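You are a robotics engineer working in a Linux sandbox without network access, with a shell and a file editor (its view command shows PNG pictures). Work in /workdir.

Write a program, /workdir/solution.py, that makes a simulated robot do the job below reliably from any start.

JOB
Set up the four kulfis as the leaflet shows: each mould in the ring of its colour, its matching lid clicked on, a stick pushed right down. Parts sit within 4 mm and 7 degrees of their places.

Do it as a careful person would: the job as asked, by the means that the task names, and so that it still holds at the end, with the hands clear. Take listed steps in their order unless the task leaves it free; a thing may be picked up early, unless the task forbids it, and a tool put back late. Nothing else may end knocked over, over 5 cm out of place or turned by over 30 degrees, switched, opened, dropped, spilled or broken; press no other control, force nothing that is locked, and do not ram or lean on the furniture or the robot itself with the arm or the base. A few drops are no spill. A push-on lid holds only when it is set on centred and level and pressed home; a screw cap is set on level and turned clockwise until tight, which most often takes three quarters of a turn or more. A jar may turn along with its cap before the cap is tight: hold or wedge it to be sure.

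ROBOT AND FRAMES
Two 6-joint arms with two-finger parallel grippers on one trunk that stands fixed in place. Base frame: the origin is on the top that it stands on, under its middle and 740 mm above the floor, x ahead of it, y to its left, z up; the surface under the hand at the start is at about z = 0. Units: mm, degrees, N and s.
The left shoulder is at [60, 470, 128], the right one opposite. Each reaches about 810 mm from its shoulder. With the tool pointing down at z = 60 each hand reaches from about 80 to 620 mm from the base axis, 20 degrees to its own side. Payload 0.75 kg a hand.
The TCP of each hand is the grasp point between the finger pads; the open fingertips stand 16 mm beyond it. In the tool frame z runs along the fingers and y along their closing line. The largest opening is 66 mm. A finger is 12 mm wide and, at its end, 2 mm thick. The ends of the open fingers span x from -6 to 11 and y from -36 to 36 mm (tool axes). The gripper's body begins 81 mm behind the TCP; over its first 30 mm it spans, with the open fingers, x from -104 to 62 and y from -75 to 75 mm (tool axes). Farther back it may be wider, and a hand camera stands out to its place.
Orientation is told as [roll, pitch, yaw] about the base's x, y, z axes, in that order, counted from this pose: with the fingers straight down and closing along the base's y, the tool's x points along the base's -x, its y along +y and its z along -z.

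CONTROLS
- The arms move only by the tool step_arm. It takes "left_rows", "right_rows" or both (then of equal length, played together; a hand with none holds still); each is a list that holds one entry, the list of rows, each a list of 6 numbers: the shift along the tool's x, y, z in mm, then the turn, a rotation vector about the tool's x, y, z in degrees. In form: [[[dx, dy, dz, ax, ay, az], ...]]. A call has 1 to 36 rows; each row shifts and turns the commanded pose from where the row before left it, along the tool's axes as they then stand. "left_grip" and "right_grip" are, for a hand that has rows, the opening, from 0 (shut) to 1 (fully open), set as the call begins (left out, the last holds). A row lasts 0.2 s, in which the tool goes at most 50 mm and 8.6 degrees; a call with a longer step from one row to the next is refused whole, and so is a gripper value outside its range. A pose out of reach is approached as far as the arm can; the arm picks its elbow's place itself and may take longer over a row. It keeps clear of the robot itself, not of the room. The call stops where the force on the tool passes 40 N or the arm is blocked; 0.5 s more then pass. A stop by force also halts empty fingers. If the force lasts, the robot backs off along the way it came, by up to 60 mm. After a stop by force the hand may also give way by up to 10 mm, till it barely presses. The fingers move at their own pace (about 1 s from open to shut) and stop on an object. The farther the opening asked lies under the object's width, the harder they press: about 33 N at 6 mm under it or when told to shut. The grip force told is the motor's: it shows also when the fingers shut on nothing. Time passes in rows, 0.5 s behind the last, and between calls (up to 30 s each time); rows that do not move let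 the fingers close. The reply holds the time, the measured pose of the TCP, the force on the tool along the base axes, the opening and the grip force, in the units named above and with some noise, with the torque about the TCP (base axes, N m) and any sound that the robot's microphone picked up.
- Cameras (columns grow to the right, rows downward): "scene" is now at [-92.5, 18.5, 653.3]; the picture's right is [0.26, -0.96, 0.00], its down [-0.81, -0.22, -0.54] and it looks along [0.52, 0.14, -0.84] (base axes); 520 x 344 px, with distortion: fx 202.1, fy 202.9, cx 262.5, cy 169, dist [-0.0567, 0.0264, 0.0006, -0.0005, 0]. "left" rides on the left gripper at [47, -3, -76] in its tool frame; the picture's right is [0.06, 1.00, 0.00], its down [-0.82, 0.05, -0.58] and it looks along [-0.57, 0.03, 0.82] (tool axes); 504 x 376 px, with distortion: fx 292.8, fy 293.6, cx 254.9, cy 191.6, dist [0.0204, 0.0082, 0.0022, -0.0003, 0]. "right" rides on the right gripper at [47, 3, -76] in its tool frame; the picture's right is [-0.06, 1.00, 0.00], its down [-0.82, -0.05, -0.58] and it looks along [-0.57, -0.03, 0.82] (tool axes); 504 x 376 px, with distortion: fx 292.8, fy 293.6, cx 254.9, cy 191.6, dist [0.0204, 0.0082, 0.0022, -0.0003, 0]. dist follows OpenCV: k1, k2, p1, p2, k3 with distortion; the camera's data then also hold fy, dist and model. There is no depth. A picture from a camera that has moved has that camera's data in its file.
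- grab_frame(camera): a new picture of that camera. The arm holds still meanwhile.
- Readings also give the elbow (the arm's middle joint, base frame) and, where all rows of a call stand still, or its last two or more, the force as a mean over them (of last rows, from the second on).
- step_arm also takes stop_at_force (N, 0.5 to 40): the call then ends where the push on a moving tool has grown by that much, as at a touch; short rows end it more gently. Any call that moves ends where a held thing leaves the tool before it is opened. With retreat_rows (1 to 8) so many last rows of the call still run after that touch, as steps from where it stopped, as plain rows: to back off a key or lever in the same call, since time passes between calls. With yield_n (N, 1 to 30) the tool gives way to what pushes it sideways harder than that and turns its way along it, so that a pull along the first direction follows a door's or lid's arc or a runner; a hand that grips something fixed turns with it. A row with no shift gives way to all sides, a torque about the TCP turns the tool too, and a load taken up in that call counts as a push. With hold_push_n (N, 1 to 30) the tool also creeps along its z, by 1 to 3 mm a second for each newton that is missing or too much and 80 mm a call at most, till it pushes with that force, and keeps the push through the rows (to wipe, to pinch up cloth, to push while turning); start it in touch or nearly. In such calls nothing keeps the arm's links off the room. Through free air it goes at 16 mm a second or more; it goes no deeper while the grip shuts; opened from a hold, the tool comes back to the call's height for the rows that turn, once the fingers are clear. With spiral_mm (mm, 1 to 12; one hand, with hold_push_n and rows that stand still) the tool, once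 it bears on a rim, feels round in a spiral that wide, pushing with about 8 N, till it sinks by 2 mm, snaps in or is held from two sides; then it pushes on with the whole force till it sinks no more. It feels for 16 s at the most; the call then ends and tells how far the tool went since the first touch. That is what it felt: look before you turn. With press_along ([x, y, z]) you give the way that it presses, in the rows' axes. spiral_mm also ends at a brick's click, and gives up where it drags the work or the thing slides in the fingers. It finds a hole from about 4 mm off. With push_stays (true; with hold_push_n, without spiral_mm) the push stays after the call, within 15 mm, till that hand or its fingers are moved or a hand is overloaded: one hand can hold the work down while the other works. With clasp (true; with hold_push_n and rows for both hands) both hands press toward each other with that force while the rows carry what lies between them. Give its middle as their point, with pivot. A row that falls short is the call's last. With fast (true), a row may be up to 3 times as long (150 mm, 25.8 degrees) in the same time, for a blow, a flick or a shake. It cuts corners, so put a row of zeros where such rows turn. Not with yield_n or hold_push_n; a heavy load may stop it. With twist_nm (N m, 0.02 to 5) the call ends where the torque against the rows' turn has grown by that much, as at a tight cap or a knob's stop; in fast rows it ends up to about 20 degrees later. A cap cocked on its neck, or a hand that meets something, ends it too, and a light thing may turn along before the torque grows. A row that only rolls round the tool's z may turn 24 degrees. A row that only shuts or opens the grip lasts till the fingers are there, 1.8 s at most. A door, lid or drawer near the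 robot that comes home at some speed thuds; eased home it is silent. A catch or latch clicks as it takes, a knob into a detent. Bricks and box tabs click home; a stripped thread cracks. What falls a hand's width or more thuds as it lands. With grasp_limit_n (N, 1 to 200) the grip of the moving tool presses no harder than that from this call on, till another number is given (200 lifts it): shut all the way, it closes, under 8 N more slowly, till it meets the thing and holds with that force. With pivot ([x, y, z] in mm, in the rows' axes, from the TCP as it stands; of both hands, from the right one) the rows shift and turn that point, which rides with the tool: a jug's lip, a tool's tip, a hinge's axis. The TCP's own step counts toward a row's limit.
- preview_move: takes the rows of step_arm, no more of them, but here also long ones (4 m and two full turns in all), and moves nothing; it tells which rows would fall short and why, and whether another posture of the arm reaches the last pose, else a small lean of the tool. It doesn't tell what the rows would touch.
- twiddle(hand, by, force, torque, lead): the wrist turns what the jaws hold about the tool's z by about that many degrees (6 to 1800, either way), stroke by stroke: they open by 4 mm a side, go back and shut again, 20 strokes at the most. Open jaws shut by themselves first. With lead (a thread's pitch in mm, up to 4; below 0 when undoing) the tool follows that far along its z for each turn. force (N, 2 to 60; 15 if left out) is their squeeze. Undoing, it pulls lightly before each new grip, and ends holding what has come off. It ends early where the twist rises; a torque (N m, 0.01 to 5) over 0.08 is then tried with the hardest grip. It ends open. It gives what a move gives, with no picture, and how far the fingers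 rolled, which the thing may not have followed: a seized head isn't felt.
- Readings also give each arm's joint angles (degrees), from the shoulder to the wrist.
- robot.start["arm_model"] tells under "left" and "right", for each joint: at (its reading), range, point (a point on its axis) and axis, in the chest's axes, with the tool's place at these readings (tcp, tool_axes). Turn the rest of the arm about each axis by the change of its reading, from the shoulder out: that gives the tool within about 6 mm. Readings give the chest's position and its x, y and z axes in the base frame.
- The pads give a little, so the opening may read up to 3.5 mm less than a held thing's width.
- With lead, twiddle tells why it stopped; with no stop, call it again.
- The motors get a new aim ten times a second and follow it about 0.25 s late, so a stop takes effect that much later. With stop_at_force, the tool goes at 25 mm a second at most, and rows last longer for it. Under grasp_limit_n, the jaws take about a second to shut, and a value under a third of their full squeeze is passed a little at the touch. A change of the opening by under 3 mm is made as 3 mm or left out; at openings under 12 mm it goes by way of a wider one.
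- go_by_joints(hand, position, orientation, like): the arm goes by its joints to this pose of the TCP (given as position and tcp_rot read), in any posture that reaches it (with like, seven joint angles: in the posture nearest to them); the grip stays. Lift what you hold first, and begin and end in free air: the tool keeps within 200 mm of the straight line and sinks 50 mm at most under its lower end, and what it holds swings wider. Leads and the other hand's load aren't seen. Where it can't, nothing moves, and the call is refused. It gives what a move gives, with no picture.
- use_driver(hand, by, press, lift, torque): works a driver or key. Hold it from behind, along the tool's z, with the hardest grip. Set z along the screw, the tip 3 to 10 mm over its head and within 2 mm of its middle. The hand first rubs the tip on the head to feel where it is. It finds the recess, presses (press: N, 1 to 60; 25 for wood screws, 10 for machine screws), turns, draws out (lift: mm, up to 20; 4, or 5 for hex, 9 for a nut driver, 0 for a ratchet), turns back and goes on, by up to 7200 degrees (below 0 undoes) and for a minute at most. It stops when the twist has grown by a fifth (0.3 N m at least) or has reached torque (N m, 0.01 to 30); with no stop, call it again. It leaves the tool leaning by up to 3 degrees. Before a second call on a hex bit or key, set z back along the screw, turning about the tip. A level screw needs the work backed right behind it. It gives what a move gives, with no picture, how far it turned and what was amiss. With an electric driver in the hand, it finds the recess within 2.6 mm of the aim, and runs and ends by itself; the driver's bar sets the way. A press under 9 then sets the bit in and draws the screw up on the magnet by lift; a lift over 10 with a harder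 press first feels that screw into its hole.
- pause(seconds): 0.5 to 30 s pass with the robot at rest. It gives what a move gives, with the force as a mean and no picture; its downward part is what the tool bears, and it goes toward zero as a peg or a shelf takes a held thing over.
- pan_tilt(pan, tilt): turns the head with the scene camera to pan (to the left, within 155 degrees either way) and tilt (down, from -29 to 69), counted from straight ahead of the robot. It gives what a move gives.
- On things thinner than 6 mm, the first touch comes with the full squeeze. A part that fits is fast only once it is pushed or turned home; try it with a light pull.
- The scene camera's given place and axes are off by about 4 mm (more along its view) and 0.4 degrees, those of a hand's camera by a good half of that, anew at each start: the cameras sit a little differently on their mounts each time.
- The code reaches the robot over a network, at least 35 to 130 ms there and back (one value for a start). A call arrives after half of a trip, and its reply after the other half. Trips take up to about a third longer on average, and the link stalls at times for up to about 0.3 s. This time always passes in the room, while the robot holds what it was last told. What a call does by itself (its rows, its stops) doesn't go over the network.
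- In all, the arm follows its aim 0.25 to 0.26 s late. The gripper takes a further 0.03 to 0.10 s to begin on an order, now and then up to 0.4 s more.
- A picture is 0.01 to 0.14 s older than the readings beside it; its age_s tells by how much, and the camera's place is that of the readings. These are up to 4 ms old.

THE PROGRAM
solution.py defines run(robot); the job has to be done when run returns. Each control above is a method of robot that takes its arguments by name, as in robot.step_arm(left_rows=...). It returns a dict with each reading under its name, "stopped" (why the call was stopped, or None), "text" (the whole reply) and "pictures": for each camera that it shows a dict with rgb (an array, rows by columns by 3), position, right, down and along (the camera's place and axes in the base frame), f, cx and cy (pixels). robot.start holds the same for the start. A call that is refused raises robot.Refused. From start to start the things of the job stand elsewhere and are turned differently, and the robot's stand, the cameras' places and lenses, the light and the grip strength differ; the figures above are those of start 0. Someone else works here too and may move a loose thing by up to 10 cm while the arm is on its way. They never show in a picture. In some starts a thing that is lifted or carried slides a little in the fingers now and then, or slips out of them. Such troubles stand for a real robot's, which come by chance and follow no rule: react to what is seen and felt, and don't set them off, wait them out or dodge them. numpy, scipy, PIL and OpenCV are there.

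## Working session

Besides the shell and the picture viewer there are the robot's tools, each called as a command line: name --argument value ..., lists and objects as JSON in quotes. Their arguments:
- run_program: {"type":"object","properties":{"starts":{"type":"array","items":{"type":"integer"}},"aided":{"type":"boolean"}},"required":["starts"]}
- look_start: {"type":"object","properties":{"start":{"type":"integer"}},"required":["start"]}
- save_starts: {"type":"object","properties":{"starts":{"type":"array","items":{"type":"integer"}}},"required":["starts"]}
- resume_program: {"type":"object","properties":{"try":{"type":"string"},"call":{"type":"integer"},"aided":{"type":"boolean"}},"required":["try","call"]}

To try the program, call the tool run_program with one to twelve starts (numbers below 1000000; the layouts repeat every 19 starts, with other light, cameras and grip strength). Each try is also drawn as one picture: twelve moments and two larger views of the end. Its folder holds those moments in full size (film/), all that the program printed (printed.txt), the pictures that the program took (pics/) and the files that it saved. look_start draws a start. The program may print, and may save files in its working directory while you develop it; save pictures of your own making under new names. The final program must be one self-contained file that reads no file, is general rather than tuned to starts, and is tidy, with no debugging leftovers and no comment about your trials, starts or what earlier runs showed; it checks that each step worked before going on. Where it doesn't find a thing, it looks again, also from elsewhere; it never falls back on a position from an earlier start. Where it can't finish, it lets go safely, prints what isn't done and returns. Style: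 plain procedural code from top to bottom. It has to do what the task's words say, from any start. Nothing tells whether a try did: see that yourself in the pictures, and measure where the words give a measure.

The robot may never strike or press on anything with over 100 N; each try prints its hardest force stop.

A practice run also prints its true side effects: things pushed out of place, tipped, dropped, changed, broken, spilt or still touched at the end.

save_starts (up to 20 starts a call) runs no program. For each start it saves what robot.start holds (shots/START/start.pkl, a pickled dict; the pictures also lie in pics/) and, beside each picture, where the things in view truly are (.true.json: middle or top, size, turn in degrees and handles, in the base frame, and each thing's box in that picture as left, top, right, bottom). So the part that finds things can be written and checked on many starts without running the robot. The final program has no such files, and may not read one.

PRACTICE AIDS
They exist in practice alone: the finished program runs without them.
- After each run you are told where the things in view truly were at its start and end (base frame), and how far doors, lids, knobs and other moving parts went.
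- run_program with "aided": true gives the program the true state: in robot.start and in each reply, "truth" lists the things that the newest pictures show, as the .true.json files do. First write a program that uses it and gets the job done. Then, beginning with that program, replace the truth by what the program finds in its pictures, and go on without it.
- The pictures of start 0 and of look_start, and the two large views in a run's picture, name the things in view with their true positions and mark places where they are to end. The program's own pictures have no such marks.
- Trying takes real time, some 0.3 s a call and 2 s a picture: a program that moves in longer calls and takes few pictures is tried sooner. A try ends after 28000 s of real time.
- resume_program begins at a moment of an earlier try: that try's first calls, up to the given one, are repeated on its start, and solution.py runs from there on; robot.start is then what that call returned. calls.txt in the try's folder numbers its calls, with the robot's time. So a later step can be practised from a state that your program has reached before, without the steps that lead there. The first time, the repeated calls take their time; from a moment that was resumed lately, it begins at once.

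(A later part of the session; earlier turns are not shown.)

```bash
cd /workdir; cat src/p4_plan.py src/p5_calibrate.py src/p9_run.py
```

```text
# ---------------------------------------------------------------- room to move

def block(near, far, spacing):
    """Points on a tapered box, given by its two ends as (z, least x, most x, least y, most y)."""
    near, far = np.array(near, float), np.array(far, float)
    points = []
    for z, x0, x1, y0, y1 in np.linspace(near, far, int(abs(far[0] - near[0]) / spacing) + 2):
        x, y = np.meshgrid(np.linspace(x0, x1, int((x1 - x0) / spacing) + 2),
                           np.linspace(y0, y1, int((y1 - y0) / spacing) + 2))
        keep = np.isin(x, (x0, x1)) | np.isin(y, (y0, y1)) | (z in (near[0], far[0]))
        points.append(np.c_[x[keep], y[keep], np.full(keep.sum(), z)])
    return np.vstack(points)


FINGER = [block((0, -6, 6, 0, 2), (-60, -16, 17, 0, 26), 8.0), block((-60, -18, 20, 1, 28), (-97, -24, 28, 2, 42), 14.0)]
BODY = np.vstack([block((-85, 30, 60, -22, 22), (-125, 30, 60, -22, 22), 15.0),
                  block((-105, -108, -35, -26, 26), (-170, -112, -35, -26, 26), 20.0),
                  block((-97, -32, 30, -78, 78), (-135, -32, 30, -78, 78), 18.0),
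                  block((-135, -42, 42, -42, 42), (-250, -42, 42, -42, 42), 28.0)])


def finger_pieces(gap):
    return [(piece + [0, gap / 2, 0]) * [1, side, 1] for piece in FINGER for side in (-1, 1)]


def part_points(kind):
    return np.vstack([spokes(12) * np.interp(z, (z0, z1), (r0, r1)) + UP * z for z0, z1, r0, r1 in SOLIDS[kind]
                      for z in np.linspace(z0, z1, int((z1 - z0) / 12) + 2)])


def body_of(thing):
    return thing["foot"] + part_points(thing["kind"]) @ thing["axes"].T


def hand_points(gap, held=None):
    """The hand, and what it holds, as points in the hand's frame."""
    pieces = finger_pieces(gap) + [BODY]
    if held:
        pieces.append(body_of(held))
    return np.vstack(pieces)


def arm_points(hand, q, points):
    """The given hand points, the forearm's underside and flanks and the back of the elbow in the base frame, for any
    array of joint poses."""
    tcp, tool, joints, axes = chain(hand, q + arms[hand]["zero"])
    placed = tcp[..., None, :] + (points + arms[hand]["tip"]) @ np.swapaxes(tool, -1, -2)
    elbow, hinge = joints[..., 2:3, :], axes[..., 2:3, :]
    forearm = elbow + (joints[..., 3:4, :] - elbow) * np.linspace(0, 1, 7)[:, None]
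    links = np.concatenate([forearm, elbow - 100 * np.cross(hinge, unit(elbow - shoulder(hand)))], -2)
    return np.concatenate([placed, forearm - UP * 45, links + hinge * 40, links - hinge * 40], -2)


def arm_cloud(hand):
    """The arm as points, where it is and where it is about to go; without the fingertips while they offer a part."""
    arm = arms[hand]
    points = hand_points(arm["gap"], arm["held"])
    if arm["offering"]:
        points = points[points[:, 2] < -55]
    return arm_points(hand, np.array([arm["q"], *arm["planned"]]), points).reshape(-1, 3)


def distance_to(thing, points):
    """How far points lie outside a thing; a little less than the truth near its corners."""
    p = (points - thing["foot"]) @ thing["axes"]
    z = p[..., 2]
    if thing["kind"] == "stand":
        return np.maximum((np.abs(p[..., :2]) - STAND_HALF).max(-1), z - STAND_TOP)
    radius = np.hypot(p[..., 0], p[..., 1])
    return np.min([np.maximum(radius - np.interp(z, (z0, z1), (r0, r1)), np.maximum(z0 - z, z - z1))
                   for z0, z1, r0, r1 in SOLIDS[thing["kind"]]], 0)


def obstacles(without=()):
    fixed = [dict(kind="pole", foot=np.array([20.0, 0.0, 0.0]), axes=np.eye(3))]
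    fixed += [dict(kind="base", foot=shoulder(hand) * [1, 1, 0], axes=np.eye(3)) for hand in HANDS]
    known = [part for name, part in world["parts"].items() if name not in without]
    return fixed + known + world["sockets"] + ([world["stand"]] if world["stand"] and "stand" not in without else [])


def clearance(hand, q, points, without=(), floor=BOARD_TOP, whole_arm=True):
    """For each joint pose, the least room (up to 60 mm) between the arm and the table, the walls, the leaflet, the
    known things and the other arm. Without whole_arm only the given points count, and they may brush the leaflet."""
    cloud = arm_points(hand, q, points).astype(np.float32)[..., :None if whole_arm else len(points), :]
    x, y, z = np.moveaxis(cloud, -1, 0)
    leaflet = leaflet_room(cloud) + 12 * (not whole_arm)
    room = np.min([z - floor, leaflet, WALL_AHEAD - x, y - WALL_RIGHT, WALL_LEFT - y], 0)
    low, high = cloud.reshape(-1, 3).min(0) - 60, cloud.reshape(-1, 3).max(0) + 60
    for thing in obstacles(without):
        near = np.ones(room.shape, bool) if thing["kind"] in ("pole", "base") else z < 190
        if (np.abs(thing["foot"] - (low + high) / 2) < (high - low) / 2 + 160)[:2].all():
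            room[near] = np.minimum(room[near], distance_to(thing, cloud[near]))
    theirs = arm_cloud(OTHER[hand])
    near = ((cloud > theirs.min(0) - 85) & (cloud < theirs.max(0) + 85)).all(-1)
    if near.any():
        room[near] = np.minimum(room[near], cKDTree(theirs).query(cloud[near], distance_upper_bound=85)[0] - 25)
    return np.minimum(room.min(-1), 60.0)


def strain(q):
    """A cost for awkward joint poses: near a limit, near full stretch or much twisted."""
    return (np.maximum(14 - joint_margin(q), 0) / 7) ** 2 + (q[..., 3] / 70) ** 2 + (q[..., 5] / 130) ** 2


def lifted(hand, q, points, height):
    """The joint pose raised till the hand and its load are this high: straight up as far as that goes well, and then
    swung about the shoulder."""
    tip, tool = hand_pose(hand, q)
    upward = joints_for(hand, tip + UP * np.arange(0, 300, 12.0)[:, None], tool)
    easy = (joint_margin(upward) > min(joint_margin(q), 12) - 0.5) & (np.abs(upward - q).max(1) < 45)
    poses = np.vstack([q, upward[np.logical_and.accumulate(easy)]])
    swung = poses[-1] - np.outer(np.arange(0, 50, 1.5), [0, 1, 0, 0, 0, 0])
    poses = np.vstack([poses, swung[swung[:, 1] > JOINT_LOW[1]]])
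    high = arm_points(hand, poses, points)[..., 2].min(-1) >= height
    return poses[high.argmax() if high.any() else -1]


def free_path(hand, start, goal, room=18.0):
    """Joint poses from start to goal through free air: up, across over all that could stand there, and down."""
    arm = arms[hand]
    points = hand_points(arm["gap"], arm["held"])
    needed = min(room, clearance(hand, np.array([start, goal]), points).min() - 3)
    short = length(arm_points(hand, start, points) - arm_points(hand, goal, points))[:200].max() < 70
    for height in (0,) * int(short) + (105,) * bool(world["sockets"]) + (140, 180, 230, 290) + (0,) * (room < 10):
        over = [lifted(hand, q, points, height) for q in (start, goal)]
        legs = [np.linspace(a, b, int(np.abs(b - a).max() / 2) + 2) for a, b in zip([start, *over], [*over, goal])]
        lowest = arm_points(hand, legs[1], points)[..., 2].min()
        if clearance(hand, np.vstack(legs), points).min() >= needed and lowest > min(height - 12, 100):
            return [q for q, before in zip([*over, goal], [start, *over]) if np.abs(q - before).max() > 0.01] or [goal]
    return None


def travel(hand, goal, rest=1):
    """Go to a joint pose through free air, directly or by way of the parking pose. True if the hand got there."""
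    if np.isnan(goal).any():
        return False
    start, parking = arms[hand]["q"], parking_pose(hand)
    path = free_path(hand, start, goal)
    if not path:
        onward = free_path(hand, parking, goal)
        out = onward and (free_path(hand, start, parking) or free_path(hand, start, parking, 7.0))
        path = out and out + onward
    return bool(path) and follow(hand, path, 36.0 if arms[hand]["held"] else 46.0, rest)


def parking_pose(hand):
    return joints_for(hand, np.array([280.0, -450.0 * MIRROR[hand], 320.0]), TOOL_DOWN)


def park(hand):
    return np.abs(parking_pose(hand) - arms[hand]["q"]).max() < 4 or travel(hand, parking_pose(hand), rest=0)


def view_poses(hand, target, distances, slants, row=110.0, rolls=(0,), turns=range(-180, 180, 20)):
    """Reachable joint poses from which the hand's camera sees the target in this picture row, slanted from straight
    down by one of slants; and the direction of sight from each."""
    arm = arms[hand]
    grid = [g.ravel() for g in np.meshgrid(distances, slants, rolls, turns)]
    heading = np.degrees(np.arctan2(*(target - shoulder(hand))[1::-1]))
    ray = arm["mount"][1] @ unit([0.0, (row - arm["lens"]["cy"]) / arm["lens"]["fy"], 1.0])
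    ahead = np.degrees(np.arctan2(-ray[0], ray[2]))
    tool = (about(2, heading + grid[3]) @ about(1, -grid[1]) @ about(2, grid[2]) @ about(1, ahead) @ TOOL_DOWN)
    sight = tool @ ray
    tcp = target - sight * grid[0][:, None] - tool @ arm["mount"][0]
    q = solve_joints(hand, tcp, tool) - arm["zero"]
    reachable = joint_margin(q) > 2
    return q[reachable], sight[reachable]
# ---------------------------------------------------------------- calibration

def solve_calibration(views):
    """From pictures of the stand: its pose, and each arm's joint zeros and camera mount."""
    given = world["stand"]

    def apply(x):
        for hand, part in zip(HANDS, x[3:].reshape(2, 12)):
            place, axes = arms[hand]["given mount"]
            arms[hand].update(zero=part[:6], mount=(place + part[6:9], turn(part[9:]) @ axes))
        return dict(given, foot=given["foot"] + [x[0], x[1], 0], axes=about(2, x[2]) @ given["axes"])

    def misfit(x):
        stand = apply(x)
        errors = [x[:3] / 20, x[3:] / np.tile([1, 1, 1, 3, 3, 3, 2.5, 2.5, 2.5, 0.3, 0.3, 0.3], 2)]
        for hand, q, middle, axes, scale in views:
            eye, camera = camera_pose(hand, q)
            errors.append(scale @ np.r_[eye + camera @ middle - middle_of(stand),
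                                        turn_vector(camera @ axes @ stand["axes"].T)])
        return np.concatenate(errors)

    solution = least_squares(misfit, world["calibration"] * (np.arange(27) > 2), loss="soft_l1", x_scale="jac", ftol=1e-4)
    world.update(stand=apply(solution.x), calibration=solution.x)


def stand_view(picture):
    """The stand as one picture shows it, relative to the camera; None if it is not plainly there."""
    found = search_stand(picture)
    if found["score"] < 0.3:
        return None
    found = fit(found, [picture], [15, 15, 15, 4, 4, 4], (12, 9, 6, 4, 2, 2))
    if found["support"] < 0.7 or found["seen"] < 170:
        return None
    noise = found["covariance"] + np.diag([0.4, 0.4, 0.4, 0.1, 0.1, 0.1]) ** 2
    return (picture["camera"], picture["q"], (middle_of(found) - picture["eye"]) @ picture["axes"],
            picture["axes"].T @ found["axes"], np.linalg.inv(np.linalg.cholesky(noise)))


def find_fingertips(hand, pictures):
    """Where the fingertips are in the tool's frame, from the brightest that each pixel has been."""
    arm = arms[hand]
    rgb = np.max([picture["rgb"] for picture in pictures], 0)
    picture = dict(pictures[-1], rgb=rgb, open=np.ones(rgb.shape[:2], np.float32), eye=arm["mount"][0], axes=arm["mount"][1])
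    guess = dict(kind="fingers", foot=TIP_IN_TOOL + arm["mount"][0] - arm["given mount"][0], axes=np.eye(3))
    found = fit(guess, [picture], [2, 2, 2, 0.1, 0.1, 0.1], (14, 10, 6, 3, 2))
    arm["tip"] = found["foot"] if found["support"] > 0.6 else guess["foot"]


def calibrate():
    """Look at the stand from unlike postures with each hand. True if both arms got enough good views."""
    views, pictures = [], {hand: [] for hand in HANDS}
    for hand in HANDS:
        stand = world["stand"]
        q = np.vstack([view_poses(hand, middle_of(stand) + stand["axes"][:, 0] * along, (210, 280), (10, 30, 50), 120,
                                  range(-90, 91, 30), range(-80, 81, 20))[0] for along in (-40, 40)])
        q = q[(strain(q) < 2.5)]
        q = q[clearance(hand, q, hand_points(FULL_GAP)[::3], floor=100.0) > 25]
        weighted = q * [2.0, 1.0, 1.0, 1.0, 1.0, 0.6]
        order = [np.argmin(length(weighted - weighted.mean(0)))]
        while len(order) < min(14, len(q)):
            order.append(np.min([length(weighted - weighted[i]) for i in order], 0).argmax())
        while order and len(pictures[hand]) < 7:
            nearest = min(order[:7 - len(pictures[hand])], key=lambda i: np.abs(q[i] - arms[hand]["q"]).max())
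            order.remove(nearest)
            if travel(hand, q[nearest], rest=2):
                picture = take_picture(hand)
                view = stand_view(picture)
                if view:
                    views.append(view)
                    pictures[hand].append(picture)
        park(hand)
        if len(pictures[hand]) < 4:
            return False
    solve_calibration(views)
    for hand in HANDS:
        find_fingertips(hand, pictures[hand])
    return True
# ---------------------------------------------------------------- the job

def find_stand():
    """With the arms out of the way, find the leaflet and the stand by the head camera, or else the stand by a hand's."""
    robot, stand = world["robot"], dict(score=0.0)
    for pan, tilt in ((8, 55), (25, 50), (-12, 50), (8, 42)):
        take_readings(robot.pan_tilt(pan=pan, tilt=tilt))
        picture = take_picture("scene")
        world.setdefault("overview", picture)
        if world["leaflet"] is KEEP_OUT:
            world["leaflet"] = search_leaflet(picture)
        if stand["score"] < 0.4:
            stand = search_stand(picture)
        if stand["score"] >= 0.4 and world["leaflet"] is not KEEP_OUT:
            break
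    for spot in TABLE_SPOTS:
        if stand["score"] >= 0.4:
            return stand
        hand = nearest_hand(np.r_[spot, 0.0])
        picture = look_at(hand, np.r_[spot, 40.0], 340, 30)
        stand = search_stand(picture) if picture else stand
        park(hand)
    return None


def nearest_hand(place):
    return min(HANDS, key=lambda hand: length(place - shoulder(hand)))


def prepare():
    """Find the stand, true up the arms on it, and find the parts. False if there is no working without more."""
    for _ in range(2):
        for hand in HANDS:
            park(hand)
        first_seen = world["stand"] = find_stand()
        if first_seen and calibrate():
            if world["leaflet"] is not KEEP_OUT:
                world["leaflet"]["foot"] += np.clip(world["stand"]["foot"] - first_seen["foot"], -15, 15)
            sweep([(kind, colour) for kind in ("lid", "mould") for colour in COLOURS] + STICKS)
            world["sockets"] = [dict(kind="socket", foot=part["foot"] * [1, 1, 0], axes=np.eye(3))
                                for part in world["parts"].values() if part["kind"] == "stick"]
            say('leaflet', world['leaflet'], 'sticks', np.array([s['foot'][:2] for s in world['sockets']]).tolist())
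            return True
    return False


def part_for(kind, colour):
    """The name of the part for this kulfi. Of the sticks: the one that is in it, else one just lost, else the nearest
    of those least tried."""
    if kind != "stick":
        return kind, colour
    ring, parts = seat(STICKS[0], colour)["foot"], world["parts"]
    usable = [name for name in STICKS if world["seated"].get(name, colour) == colour]
    return min(usable, key=lambda name: (name not in world["seated"], name not in world["lost"], world["goes"].get(name, 0),
                                         length(parts[name]["foot"] - ring) if name in parts else np.inf))


def finish_seated(name):
    """A part that is in its seat but not home: come down on it with the handier hand and drive it home."""
    part = world["parts"][name]
    for hand in HANDS:
        park(hand)
    costs = {hand: tilt_costs(hand, part, part, True) + (TILTS / 25) ** 2 for hand in HANDS}
    hand = min(HANDS, key=lambda h: costs[h].min())
    colour, hold = world["seated"][name], hold_of(part, TILTS[costs[hand].argmin()])
    world["heard"] = ""
    if not approach(hand, hold):
        return hand, False
    if name[0] == "lid":
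        grip(hand, GRASP["lid"][2] + 8)
    elif take(hand, hold):
        held, tool = arms[hand]["held"], hand_pose(hand)[1]
        lower(hand, colour, np.degrees(np.arctan2(*(tool @ held["axes"])[1::-1, 0])))
    else:
        return hand, False
    return hand, drive_home(hand, name[0])


def fetch(name, colour, may_relay):
    """Take a loose part and bring it into its seat, or to a stop on the way. Returns the hand, and whether it clicked."""
    hand = nearest_hand(world["parts"][name]["foot"])
    for _ in range(5):
        park(OTHER[hand])
        if name not in world["parts"]:
            break
        if not locate(hand, name):
            continue
        goal = seat(name, colour)
        route = plan_route(world["parts"][name], goal, may_relay)
        if route is None:
            if may_relay and nudge(name):
                continue
            break
        if route["hand"] != hand:
            hand = route["hand"]
            continue
        world["parts"][name] = route["part"]
        if not (approach(hand, route["hold"]) and take(hand, route["hold"])):
            continue
        if raise_part(hand):
            if route["to"] == "other hand" and hand_over(hand, goal):
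                hand, route["to"] = OTHER[hand], "seat"
            if route["to"] == "seat" and insert(hand, colour):
                return hand, drive_home(hand, name[0])
            if route["to"] == "table" and holding(hand) and put_down(hand, route["stop"]):
                continue
        let_go(hand)
        break
    return hand, False


def deliver(name, colour, may_relay):
    """One go at getting a part home. True if it is seen there, or a lid was heard to click."""
    say('=====', name, colour)
    world["goes"][name] = world["goes"].get(name, 0) + 1
    last = world["lost"].pop(name, world["stand"]["foot"])
    if name not in world["parts"] and not sweep([name], last):
        return False
    again = name in world["seated"]
    hand, clicked = finish_seated(name) if again else fetch(name, colour, may_relay)
    last = middle_of(world["parts"][name]) if name in world["parts"] else world["lost"].get(name)
    if last is None or length((last - seat(name, colour)["foot"])[:2]) > 30:
        return False
    world["seated"].pop(name, None)
    rise = inspect(OTHER[hand], name, colour)
    if clicked:
        world["parts"][name], world["seated"][name] = seat(name, colour), colour
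    pressed = name[0] != "lid" or again and world["goes"][name] > 3
    if clicked or pressed and rise is not None and rise < (1.5 if name[0] == "lid" else 3.0):
        world["done"].add(name)
    elif name not in world["parts"]:
        world["lost"][name] = last
    return name in world["done"]


def fill(kind):
    """Give every kulfi its part of this kind, awkward ones first. True if all four are home."""
    def awkwardness(colour):
        part = world["parts"].get(part_for(kind, colour))
        far = length(seat((kind, colour), colour)["foot"] - shoulder(nearest_hand(part["foot"]))) if part else 0.0
        return far + 1000 * (part is not None and tilt_of(part) > 45)

    queue, tried = sorted(COLOURS, key=awkwardness, reverse=True), set()
    for _ in range(18):
        colour = queue.pop(0)
        name = part_for(kind, colour)
        if not deliver(name, colour, kind == "stick" or colour in tried or not queue):
            queue.insert(0 if name in world["lost"] else len(queue), colour)
        tried.add(colour)
        if not queue:
            return True
    return False


def run(robot):
    wake(robot)
    try:
        if prepare():
            all(fill(kind) for kind in ("mould", "lid", "stick"))
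        for hand in HANDS:
            let_go(hand)
            park(hand)
    except robot.Refused as refusal:
        print("A call was refused:", refusal)
    home = {(name[0], world["seated"][name]) for name in world["done"]}
    missing = [f"{colour} {kind}" for kind in HOME for colour in COLOURS if (kind, colour) not in home]
    print("Not done: " + ", ".join(missing) if missing else "All four kulfis are set up.")
```

```bash
cd /workdir; cat src/p8_handle.py
```

```text
# ---------------------------------------------------------------- handling parts

def with_axis(held, axis):
    """The hold with the part's axis set, and its own y axis along the fingers' closing line."""
    x = unit(np.cross([0.0, 1.0, 0.0], axis))
    return dict(held, axes=np.stack([x, np.cross(axis, x), axis], -1))


def holding(hand):
    """Whether the fingers still have their part; if not, it is noted as lost about here."""
    arm = arms[hand]
    if arm["held"] and not -4.5 < arm["gap"] - arm["held"]["width"] < 4.0:
        say('LOST', arm['held']['name'], arm['gap'])
        world["lost"][arm["held"]["name"]] = middle_of(in_base(hand))
        arm["held"] = None
    return arm["held"] is not None


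def back_off(hand):
    tip, tool = hand_pose(hand)
    return slide(hand, tip - tool[:, 2] * STAND_OFF, tool, 16.0) or slide(hand, tip + UP * STAND_OFF, tool, 16.0)


def approach(hand, hold):
    """Bring the open fingers round a part in stages, looking at it from each. True if they got there."""
    name, pictures = hold["name"], []
    part = world["parts"][name]
    azimuth = best_azimuth(hand, hold, part, True)[1]
    if azimuth is None:
        return False
    q, wide = joints_for(hand, *hand_at(hold, part, azimuth))[None], min(hold["width"] + 20, FULL_GAP)
    grip(hand, wide if not lies_flat(part) and finger_room(hand, q, wide, part)[0] > 7 else hold["width"] + 9)
    for back, shift, share in ((STAND_OFF, 5.0, 0.3), (18.0, 3.0, 0.0)):
        tip, tool = hand_at(hold, part, azimuth)
        tip = tip - tool[:, 2] * back
        if not (slide(hand, tip, tool) if pictures else travel(hand, joints_for(hand, tip, tool))):
            break
        learn_bias(hand)
        pictures.append(take_picture(hand))
        seen = refit(part, pictures[-1:], shift)
        say('  pick look', back, seen['foot'] - part['foot'], 'tilt %.1f' % tilt_of(seen), '%.2f' % seen['support'], seen['seen'])
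        if not plain(seen, share):
            break
        part = world["parts"][name] = refit(seen, pictures, 2.0)
    else:
        tip, tool = hand_at(hold, part, azimuth)
        lowest = (tip + np.vstack(finger_pieces(arms[hand]["gap"])) @ tool.T)[:, 2].min()
        above = max(BOARD_TOP + 4 - lowest, 0.0)            # a board may lie there, so the last bit goes by feel
        tip = tip + UP * above
        if slide(hand, tip, tool, 6.0) and settle(hand, tip, tool, 1.4, 3) < 4:
            return above == 0 or touch_down(hand, tip, tool, above + (12.0 if lies_flat(part) else 1.5))
    say('NO APPROACH', len(pictures))
    arms[hand]["failed"].append(hand_at(hold, part, azimuth))
    if pictures:
        back_off(hand)
    return False


def touch_down(hand, tip, tool, depth):
    """From this pose, let the hand down till it bears on something, by so much at the most."""
    if not slide(hand, tip, tool, 6.0):
        return False
    for sunk in np.arange(3.0, depth, 3.0):
        if arms[hand]["force"][2] > 4:
            break
        slide(hand, tip - UP * sunk, tool, 6.0)
        say('   touch', sunk, hand_pose(hand)[0] - tip, 'F', arms[hand]['force'])
    return True


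def nudge(name):
    """Bear lightly on a part that can't be taken, and drag or roll it out of its corner. True if that was done."""
    for hand in HANDS:
        park(hand)
    part = world["parts"][name]
    plan = plan_nudge(part)
    say('nudge', name, plan and (plan[0], plan[1], plan[2][:, 2], plan[3]))
    if plan is None:
        return False
    hand, tip, tool, way = plan
    arms[hand]["failed"].append((tip, tool))
    grip(hand, 0.0)
    if not travel(hand, joints_for(hand, tip + UP * STAND_OFF, tool)):
        return False
    if touch_down(hand, tip + UP * 10, tool, 25.0):
        path = joints_for(hand, hand_pose(hand)[0] - UP * 4 + way * np.linspace(0, NUDGE, 11)[:, None], tool)
        follow(hand, path[~np.isnan(path).any(1)], 6.0)
        say('  dragged', hand_pose(hand)[0] - tip, 'F', arms[hand]['force'])
        world["parts"][name] = dict(part, foot=part["foot"] + way * NUDGE * 0.6)
    return slide(hand, hand_pose(hand)[0] + UP * STAND_OFF, tool)


def take(hand, hold):
    """Shut the fingers on the part that stands between them. True if they have it."""
    arm, name = arms[hand], hold["name"]
    part, opening = world["parts"][name], arm["gap"]
    if not -4.5 < grip(hand, 0.0) - hold["width"] < 3.0:
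        say('MISSED', arm['gap'], hand_pose(hand)[0])
        arm["failed"].append(hand_pose(hand))
        grip(hand, opening)
        back_off(hand)
        return False
    tip, tool = hand_pose(hand)
    axis, height = unit(tool.T @ part["axes"][:, 2] * [1, 0, 1]), -hold["foot"] @ hold["axes"][:, 2]
    gripped = tool.T @ (part["foot"] + part["axes"][:, 2] * height - tip) * [1, 0, 1]
    arm["held"] = with_axis(dict(hold, foot=gripped - axis * height), axis)
    say('  gripped', arm['gap'], arm['held']['foot'] - hold['foot'])
    del world["parts"][name]
    world["seated"].pop(name, None)
    return True


def raise_part(hand):
    """Lift the held part straight up, clear of what it stands in. True if the hand still has it."""
    part, (tip, tool) = in_base(hand), hand_pose(hand)
    in_stand = distance_to(world["stand"], part["foot"] * [1, 1, 0] + UP * 20) < 0
    slide(hand, tip + UP * max(40.0, (MOUTH[part["kind"]] + 20 - part["foot"][2]) * in_stand), tool, 8.0)
    return holding(hand)


def release(hand):
    """Open the fingers a little and note where the part is left."""
    part = in_base(hand)
    grip(hand, part["width"] + 8)
    arms[hand]["held"] = None
    world["parts"][part["name"]] = part


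def pose_over(hand, goal, azimuth, height):
    """The hand's pose with its part's foot at this height over the goal."""
    return hand_at(arms[hand]["held"], dict(goal, foot=np.r_[goal["foot"][:2], height]), azimuth)


def put_down(hand, stop):
    """Lower the held part onto the table in this pose till it touches, and leave it."""
    azimuth, floor = best_azimuth(hand, arms[hand]["held"], stop, False)[1], stop["foot"][2]
    if azimuth is None or not travel(hand, joints_for(hand, *pose_over(hand, stop, azimuth, floor + 45))):
        return False
    touch_down(hand, *pose_over(hand, stop, azimuth, floor + 12), 22.0)
    if holding(hand):
        release(hand)
    back_off(hand)
    return True


def hand_over(giver, goal):
    """Offer the held part to the other hand, which takes it by its free end. True if that hand has it."""
    arm, taker = arms[giver], OTHER[giver]
    hold, name, put = arm["held"], arm["held"]["name"], put_costs(taker, goal)
    cost, q, tilt = plan_meeting(giver, hold, np.minimum(put, np.where(np.abs(TILTS) < 50, 30.0, np.inf)))
    say('meeting', cost, q, tilt)
    if q is None or not travel(giver, q, 3) or not holding(giver):
        return False
    part = in_base(giver)
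    world["parts"][name] = end_for_end(part) if name[0] == "stick" else part
    arm.update(held=None, offering=True)
    new_hold = hold_of(part, tilt)
    taken = any(look_for(taker, name, 65) and approach(taker, new_hold) and take(taker, new_hold) for _ in range(2))
    if taken:
        grip(giver, hold["width"] + 14)
        back_off(giver)
    arm.update(held=None if taken else hold, offering=False)
    world["parts"].pop(name, None)
    park(giver if taken else taker)
    return taken and holding(taker)


def watch(hand, colour, views):
    """The other hand looks at the held part and at what is to take it, from a new side. The hold is then corrected
    so that the part lies against it as the views show. False if one of the two isn't seen."""
    arm, part = arms[hand], in_base(hand)
    anchor = under(part["kind"], colour)
    aim = (seat(part["name"], colour)["foot"] * [1, 1, 0] + UP * MOUTH[part["kind"]] + part["foot"]) / 2
    for _ in range(3):
        picture = look_at(OTHER[hand], aim, 180, 66, [anchor["name"], part["name"], "stand"],
                          [view["sight"] for view in views], 100.0)
        if not picture or not holding(hand):
            return False
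        view = anchored(picture, anchor)
        views.append(dict(sight=picture["sight"]))
        if view is None:
            continue
        tip, tool = hand_pose(hand)
        view = dict(view, eye=(view["eye"] - tip) @ tool, axes=tool.T @ view["axes"])
        found = find_in_hand(arm["held"], view)
        say('  held', found['foot'] - arm['held']['foot'], turn_vector(found['axes'] @ arm['held']['axes'].T)[:2], '%.2f' % found['support'], found['seen'])
        if plain(found, 0.4):
            views[-1] = view
            both = fit(found, [view for view in views if "eye" in view][-2:], [3, 3, 3, 1.5, 3, 1.5], (6, 4, 2, 2))
            say('  joint', both['foot'] - arm['held']['foot'], turn_vector(both['axes'] @ arm['held']['axes'].T)[:2], '%.2f' % both['support'])
            agree = both["support"] > 0.85 * found["support"]
            held = both if agree else found
            arm["held"] = with_axis(held, held["axes"][:, 2])
            if agree:
                return True
    return False


def find_in_hand(held, view):
    """The held part fitted to a view in the hand's frame: near where it is believed, else slid or swung in the grip."""
    spread = [5, 4, 5, 1.5, 5, 1.5]
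    best = max((fit(held, [view], spread, reaches) for reaches in ((5, 3, 2, 2), (14, 10, 6, 4, 2, 2))), key=proof)
    for swing in (-10, 10, -20, 20, -32, 32) if best["support"] < SUPPORT[held["kind"]] + 0.05 else ():
        swung = dict(held, foot=about(1, swing) @ held["foot"], axes=about(1, swing) @ held["axes"])
        best = max(best, fit(swung, [view], spread, (16, 10, 6, 4, 2, 2)), key=proof)
    return best


def line_up(hand, colour, azimuth):
    """Bring the held part just over its seat and true it up there by the other hand's camera. True if that worked."""
    arm, kind = arms[hand], arms[hand]["held"]["kind"]
    goal, mouth, views = seat(arm["held"]["name"], colour), MOUTH[kind], []
    if not travel(hand, joints_for(hand, *pose_over(hand, goal, azimuth, mouth + 36))):
        return False
    arm["planned"] = [joints_for(hand, *pose_over(hand, goal, azimuth, z)) for z in np.linspace(HOME[kind], mouth, 4)]
    lined = (holding(hand) and watch(hand, colour, views) and slide(hand, *pose_over(hand, goal, azimuth, mouth + 14))
             and holding(hand) and watch(hand, colour, views))
    arm["planned"] = []
    return lined


def lower(hand, colour, azimuth):
    """Let the held part down into its seat. False if it bears on something before it is in."""
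    arm, kind = arms[hand], arms[hand]["held"]["kind"]
    goal, bottom = seat(arm["held"]["name"], colour), DESCENT[kind][-1]
    if in_base(hand)["foot"][2] > MOUTH[kind]:
        tip, tool = pose_over(hand, goal, azimuth, MOUTH[kind] + 6)
        slide(hand, tip, tool, 6.0)
        learn_bias(hand)
        if not holding(hand) or settle(hand, tip, tool, 0.9, 6, arm["held"]["foot"], height_counts=False) > 4:
            return False
    for height in (*DESCENT[kind], bottom - 2, bottom - 4, bottom - 7):
        if holding(hand) and in_base(hand)["foot"][2] > max(height, bottom + 1.5):
            slide(hand, *pose_over(hand, goal, azimuth, height), 5.0)
            if holding(hand): say('   down', height, in_base(hand)['foot'] - goal['foot'] * [1, 1, 0], 'F', arm['force'])
            if arm["force"][2] > 6:
                break
    return holding(hand) and in_base(hand)["foot"][2] < MOUTH[kind] - {"mould": 32, "lid": 2.5, "stick": 12}[kind]


def bear_down(hand, tip, tool, most, travel_limit):
    """From this pose, press straight down harder and harder: till a snap is heard, the force is most, or the hand
    has sunk by travel_limit. Then ease off. True if a snap was heard."""
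    arm = arms[hand]
    q = joints_for(hand, tip, tool)
    _, _, joints, axes = chain(hand, q + arm["zero"])
    give = -np.cross(axes, tip - joints)[:, 2] / 1000 / STIFFNESS
    for force in np.arange(6.0, most + 12, 3.5):
        command = q + sag(hand, q) + arm["bias"] + give * force
        went = send(hand, [*np.linspace(arm["command"], command, 4)[1:], command])
        say('   press', force, hand_pose(hand)[0] - tip, 'F', arm['force'], world['heard'])
        if not went or "snap" in world["heard"] or arm["force"][2] > most or hand_pose(hand)[0][2] < tip[2] - travel_limit:
            break
    send(hand, np.linspace(arm["command"], arm["q"] + sag(hand, arm["q"]) + arm["bias"], 7)[1:])
    return "snap" in world["heard"]


def drive_home(hand, kind):
    """With the part in its seat: push a stick to the bottom, press a lid on beside its hub. Then let go.
    True if a lid clicked."""
    tip, tool = hand_pose(hand)
    if kind == "stick":
        bear_down(hand, tip, tool, 10.0, 14.0)
    if holding(hand):
        release(hand)
    clicked = kind == "lid" and ("snap" in world["heard"] or bear_down(hand, tip - UP * 1.5, tool, 35.0, 9.0))
    back_off(hand)
    return clicked


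def insert(hand, colour):
    """Bring the held part into its seat, in a few goes if need be. True once it is in."""
    arm = arms[hand]
    name = arm["held"]["name"]
    for _ in range(3):
        azimuth = best_azimuth(hand, arm["held"], seat(name, colour), False)[1]
        if azimuth is None:
            return False
        world["heard"] = ""
        if line_up(hand, colour, azimuth) and lower(hand, colour, azimuth):
            return True
        say('NOT IN', azimuth)
        if not holding(hand) or (in_base(hand)["foot"][2] < MOUTH[name[0]] + 25 and not raise_part(hand)):
            return False
        arm["failed"].append(hand_at(arm["held"], seat(name, colour), azimuth))
        check_stand(OTHER[hand], colour)
        park(OTHER[hand])
    return False


def let_go(hand):
    """Leave what the hand holds on the bare table, or failing that as low as it gets."""
    if not holding(hand):
        return
    part = in_base(hand)
    standing = [dict(part, foot=spot, axes=np.eye(3)) for spot in bare_spots(part)]
    if not any(holding(hand) and put_down(hand, stop) for stop in stopovers(part) + standing) and holding(hand):
        release(hand)
        back_off(hand)
```

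```bash
cd /workdir; cat src/p6_find.py
```

```text
# ---------------------------------------------------------------- finding and following things

def in_base(hand):
    """What the hand holds, in the base frame."""
    tip, tool = hand_pose(hand)
    held = arms[hand]["held"]
    return dict(held, foot=tip + tool @ held["foot"], axes=tool @ held["axes"])


def others_than(name):
    things = [*world["parts"].values(), world["stand"], *(in_base(hand) for hand in HANDS if arms[hand]["held"])]
    return [thing for thing in things if thing and thing["name"] != name]


def tilt_of(thing):
    return angle(thing["axes"][:, 2], UP)


def lies_flat(thing):
    """Whether this is a stick that has fallen over."""
    return thing["kind"] == "stick" and tilt_of(thing) > 45 and middle_of(thing)[2] < STAND_TOP + 20


def look_at(hand, target, distance, slant, ignoring=(), unlike=(), row=110.0):
    """A picture of a place from about this far and this slanted from straight down, past all things but those to
    ignore, and not along the sights in unlike. None if the hand can't get to see it."""
    arm = arms[hand]
    q, sight = view_poses(hand, target, distance * np.array([1.0, 1.15, 1.35, 1.6, 1.9, 2.2]),
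                          slant + np.array([-12, 0, 12]), row, (-30, 0, 30), range(-120, 121, 15))
    if not len(q):
        return None
    eyes = camera_pose(hand, q)[0]
    cost = strain(q) + np.abs(angle(sight, -UP) - slant) / 25 + 3 * (length(eyes - target) / distance - 1)
    cost += length(q - arm["q"]) / 100
    cost += sum(8 * np.maximum(1 - angle(sight[:, :2], other[:2]) / 60, 0) for other in unlike)
    if ignoring:
        others = [thing for thing in others_than(None) if thing["name"] not in ignoring]
        cost += sum(2 * hidden(np.tile(target + shift, (len(q), 1)), eyes, others) for shift in (0, *spokes(4) * 14))
    rays = target - sight[:, None] * np.arange(35.0, distance - 30, 15.0)[:, None]
    cost += np.maximum(28 - cKDTree(arm_cloud(OTHER[hand])).query(rays)[0].min(1), 0) / 2
    points, floor = hand_points(FULL_GAP)[::3], BOARD_TOP if world["sockets"] else 115.0
    for batch in np.array_split(q[np.argsort(cost)], len(q) // 40 + 1):
        for pose in batch[clearance(hand, batch, points, floor=floor) > 20][:4]:
            if travel(hand, pose, 2):
                if arm["gap"] < FULL_GAP - 3:
                    grip(hand, FULL_GAP)
                picture = take_picture(hand)
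                return dict(picture, sight=unit(target - picture["eye"]))
    return None


def refit(thing, pictures, shift):
    """A known thing fitted to new pictures, in which it may seem shifted by about so much."""
    tips = thing["kind"] == "lid" and thing["name"] not in world["done"] or tilt_of(thing) > COCKED / 2
    spread = [shift, shift, shift * 0.5] + [shift if tips else 1.0] * 3
    if thing["kind"] == "stand":
        spread[3:] = 0.3, 0.3, shift / 2
    elif lies_flat(thing):
        spread[2:5] = 0.2, 0.3, 0.3
    reach = np.clip(shift * 1.6 * pictures[-1]["f"] / length(middle_of(thing) - pictures[-1]["eye"]), 4, 16)
    starts = [[*np.geomspace(reach, 2, 5).round(), 2]] + [[4, 3, 2, 2]] * int(reach > 6)
    return max((fit(thing, pictures, spread, reaches, others_than(thing["name"])) for reaches in starts), key=proof)


def proof(thing):
    return thing["support"] * min(thing["seen"] / EDGES[thing["kind"]], 1.0) ** 0.3


def plain(thing, share=1.0):
    """Whether a fit is a sure sighting; a thing that is where it was expected needs only a share of the proof."""
    kind = thing["kind"]
    return thing["support"] >= SUPPORT[kind] * (0.7 + 0.3 * share) and thing["seen"] >= EDGES[kind] * share


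def notice(picture, name, fallen, mistaken=()):
    """Search the picture for a loose part, away from all other known things and from what was mistaken for it, and
    enter it if it is plainly there."""
    kind, others, stand = name[0], others_than(name), world["stand"]
    area = picture["open"].copy()
    for colour in [name[1]] if fallen and kind != "stick" else COLOURS:
        ring = ring_offset(colour) + spokes(12) * 32 + UP * STAND_TOP
        blank(area, picture, stand["foot"] + ring @ stand["axes"].T)
    for other in [*others, *mistaken]:
        if other is not stand:
            blank(area, picture, body_of(other))
    found = []
    for guess in search(dict(picture, open=area), kind, "wood" if kind == "stick" else name[1], 3, fallen):
        racked = kind == "stick" and tilt_of(guess) < 45
        part = refit({**guess, "name": name, "hidden below": RAIL_TOP + 4 if racked else -50}, [picture], 7.0)
        if plain(part) and all(distance_to(other, middle_of(part)) > 16 * racked for other in others):
            found.append((part["support"] + 0.3 * guess["score"] + 0.2 * racked, part))
    if found:
        world["parts"][name] = max(found, key=lambda entry: entry[0])[1]
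    return bool(found)


def sweep(names, around=None):
    """Look over the table till the named parts are all found. A part that was lost is looked for near around first,
    and each sighting of it is checked from close by."""
    spots = TABLE_SPOTS if around is None else [around[:2], *sorted(TABLE_SPOTS, key=lambda s: length(s - around[:2]))]
    for slant in (40, 22):
        mistaken = []
        for spot in spots:
            missing = [name for name in names if name not in world["parts"]]
            if not missing:
                return True
            hand = "left" if spot[1] > 40 else "right"
            park(OTHER[hand])
            picture = look_at(hand, np.r_[spot, 40.0], 320, slant, row=125.0)
            for name in missing if picture else ():
                if notice(picture, name, around is not None or slant < 40, mistaken) and around is not None:
                    if not look_for(hand, name, 45):
                        say('MISTAKEN', middle_of(world['parts'][name]))
                        mistaken.append(world["parts"].pop(name))
    return all(name in world["parts"] for name in names)


def keep_track(picture, shift=7.0):
    """Bring the loose parts that the picture should show up to date. Returns the names of those that it does show."""
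    shown = set()
    for name, part in list(world["parts"].items()):
        if name not in world["seated"] and length(middle_of(part) - picture["eye"]) < 330:
            fitted = refit(part, [picture], shift)
            if plain(fitted, 0.5):
                shown.add(name)
                if plain(fitted):
                    world["parts"][name] = fitted
            elif fitted["seen"] >= EDGES[name[0]] and notice(picture, name, False):
                shown.add(name)
    return shown


def look_for(hand, name, slant):
    """Look closely at a loose part, from a second side if need be, and enter it as it is seen. Returns the picture
    that shows it, or None."""
    part, sights = world["parts"][name], []
    for _ in range(2):
        picture = look_at(hand, middle_of(part), 200, slant, [name], sights)
        if picture:
            sights.append(picture["sight"])
            if name in keep_track(picture) or notice(picture, name, True):
                return picture
            shifted = [dict(part, foot=part["foot"] + picture["axes"] @ shift) for shift in spokes(6) * 12]
            best = max((refit(guess, [picture], 7.0) for guess in shifted), key=proof)
            if plain(best, 0.7):
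                world["parts"][name] = best
                return picture
    return None


def true_heights(hand, name, first):
    """One picture leaves open how high the ends of a fallen stick lie; settle that by two more from other sides."""
    stick, pictures = world["parts"][name], [first]
    for slant in (12, 50):
        picture = look_at(hand, middle_of(stick), 200, slant, [name], [p["sight"] for p in pictures])
        pictures += [picture] if picture else []
    eye, heights = first["eye"], np.arange(3.0, 90.0, 3.0)[:, None]
    ends = [eye + (end["foot"] - eye) * (heights - eye[2]) / (end["foot"] - eye)[2] for end in (stick, end_for_end(stick))]
    axes = np.array([frame_of(top - foot) for foot in ends[0] for top in ends[1]])
    feet = (ends[0][:, None] + ends[1]).reshape(-1, 3) / 2 - axes[..., 2] * HEIGHT["stick"] / 2
    best = np.argmax(sum(match(picture, "wood", pattern("stick"), feet, axes) for picture in pictures))
    fits = [fit(guess, pictures, [6, 6, 3, 3, 3, 3], (7, 5, 3, 2, 2), others_than(name))
            for guess in (stick, dict(stick, foot=feet[best], axes=axes[best]))]
    say('  heights', [(f['foot'], end_for_end(f)['foot'], round(f['support'], 2), f['seen']) for f in fits])
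    stick = max(fits, key=proof)
    world["parts"][name] = end_for_end(stick) if tilt_of(stick) > 90 else stick


def locate(hand, name):
    """Make sure where a loose part is, and which way up if it is a lid. False if it was not there; it is then
    searched for anew."""
    picture = look_for(hand, name, 45)
    if not picture:
        sweep([name], middle_of(world["parts"].pop(name)))
        return False
    part = world["parts"][name]
    if name[0] == "lid":
        turned = dict(part, foot=part["foot"] + part["axes"][:, 2] * SKIRT_TOP, axes=part["axes"] * [-1, 1, -1])
        ways = [part, refit(turned, [picture], 7.0)]
        say('  ways', [(round(tilt_of(w)), round(w['support'], 2), w['seen']) for w in ways])
        world["parts"][name] = max(ways, key=lambda way: way["support"] + 0.11 * (tilt_of(way) > 90))
    elif lies_flat(part):
        true_heights(hand, name, picture)
    return True


def check_stand(hand, colour):
    """Look at the stand about one ring, and let all that is in it follow if it has been moved."""
    old, sights = world["stand"], []
    for distance, slant in ((210, 40), (300, 40), (330, 25), (280, 50)):
        ring = middle_of(old) + old["axes"] @ ring_offset(colour) * 0.6
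        picture = look_at(hand, ring, distance, slant, unlike=sights, row=85.0)
        if not picture:
            continue
        sights.append(picture["sight"])
        new = refit(old, [picture], 4.0)
        if not plain(new, 0.5):
            guess = search_stand(picture)
            new = refit(guess, [picture], 8.0) if guess["score"] > 0.25 else new
        if plain(new, 0.5):
            move_stand(new)
            return True
    return False


def move_stand(new):
    old = world["stand"]
    axes = about(2, np.degrees(np.arctan2(*new["axes"][1::-1, 0])))
    world["stand"] = dict(old, foot=(middle_of(new) - UP * STAND_TOP) * [1, 1, 0], axes=axes)
    for name in world["seated"]:
        part = world["parts"][name]
        foot = world["stand"]["foot"] + axes @ old["axes"].T @ (part["foot"] - old["foot"])
        world["parts"][name] = dict(part, foot=foot)


def seat(name, colour):
    """Where a part belongs."""
    stand = world["stand"]
    return dict(name=name, kind=name[0], tint="wood" if name[0] == "stick" else colour, axes=np.eye(3),
                foot=stand["foot"] + stand["axes"] @ ring_offset(colour) + UP * HOME[name[0]])


def under(kind, colour):
    """The thing that takes a part of this kind."""
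    return world["stand"] if kind == "mould" else world["parts"]["mould" if kind == "lid" else "lid", colour]


def anchored(picture, anchor):
    """The picture with its camera shifted so that the anchor is seen just where it is believed to be."""
    seen = refit(anchor, [picture], 5.0)
    say('  anchor', anchor['name'], middle_of(seen) - middle_of(anchor), seen['support'], seen['seen'], 'sight', unit(middle_of(anchor) - picture['eye']), round(length(middle_of(anchor) - picture['eye'])))
    return dict(picture, eye=picture["eye"] + middle_of(anchor) - middle_of(seen)) if plain(seen, 0.4) else None


def seated_poses(goal):
    """The ways in which a part can sit in its seat, in groups: straight, and failing that askew."""
    if goal["kind"] == "stick":
        return [[dict(goal, foot=goal["foot"] + UP * rise) for rise in (0, 20, 40, 60)]]
    rim = goal["foot"] * [1, 1, 0] + UP * MOUTH[goal["kind"]]
    return [[goal], [dict(goal, foot=rim + UP * 2 + axes @ (goal["foot"] - rim), axes=axes)
                     for axes in turn(spokes(6) * COCKED)]]


def inspect(hand, name, colour):
    """Look whether a part is in its seat, and enter it as it is found there. Returns how far it stands above home;
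    None if it is not there."""
    goal, sights = seat(name, colour), []
    anchor = under("stick", colour) if name[0] == "stick" else world["stand"]
    world["parts"][name] = goal
    for attempt in range(4):
        aim = goal["foot"] * [1, 1, 0] + UP * (MOUTH[name[0]] + 10)
        picture = look_at(hand, aim, 200, 58, [name, anchor["name"], "stand", ("mould", colour)], sights, 100.0)
        if not picture:
            hand = OTHER[hand]
            park(OTHER[hand])
            continue
        sights.append(picture["sight"])
        view = anchored(picture, anchor)
        for guesses in seated_poses(goal):
            part = max((refit(guess, [view or picture], 3.0 if view else 5.0) for guess in guesses), key=proof)
            if plain(part, 0.3):
                break
        off = middle_of(part) - middle_of(goal)
        say('  inspect', name, off, 'tilt %.1f' % tilt_of(part), '%.2f' % part['support'], part['seen'])
        if plain(part, 0.3) and length(off[:2]) < 4 + attempt and tilt_of(part) < COCKED / 2 and (view or attempt):
            world["parts"][name], world["seated"][name] = dict(goal, foot=goal["foot"] + UP * max(off[2], 0)), colour
            stand = refit(world["stand"], [picture], 3.0)
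            if plain(stand, 0.6):
                move_stand(stand)
            return off[2]
        if plain(part, 0.6) and attempt > 1:
            world["parts"][name] = part
            return None
    del world["parts"][name]
    return None
```

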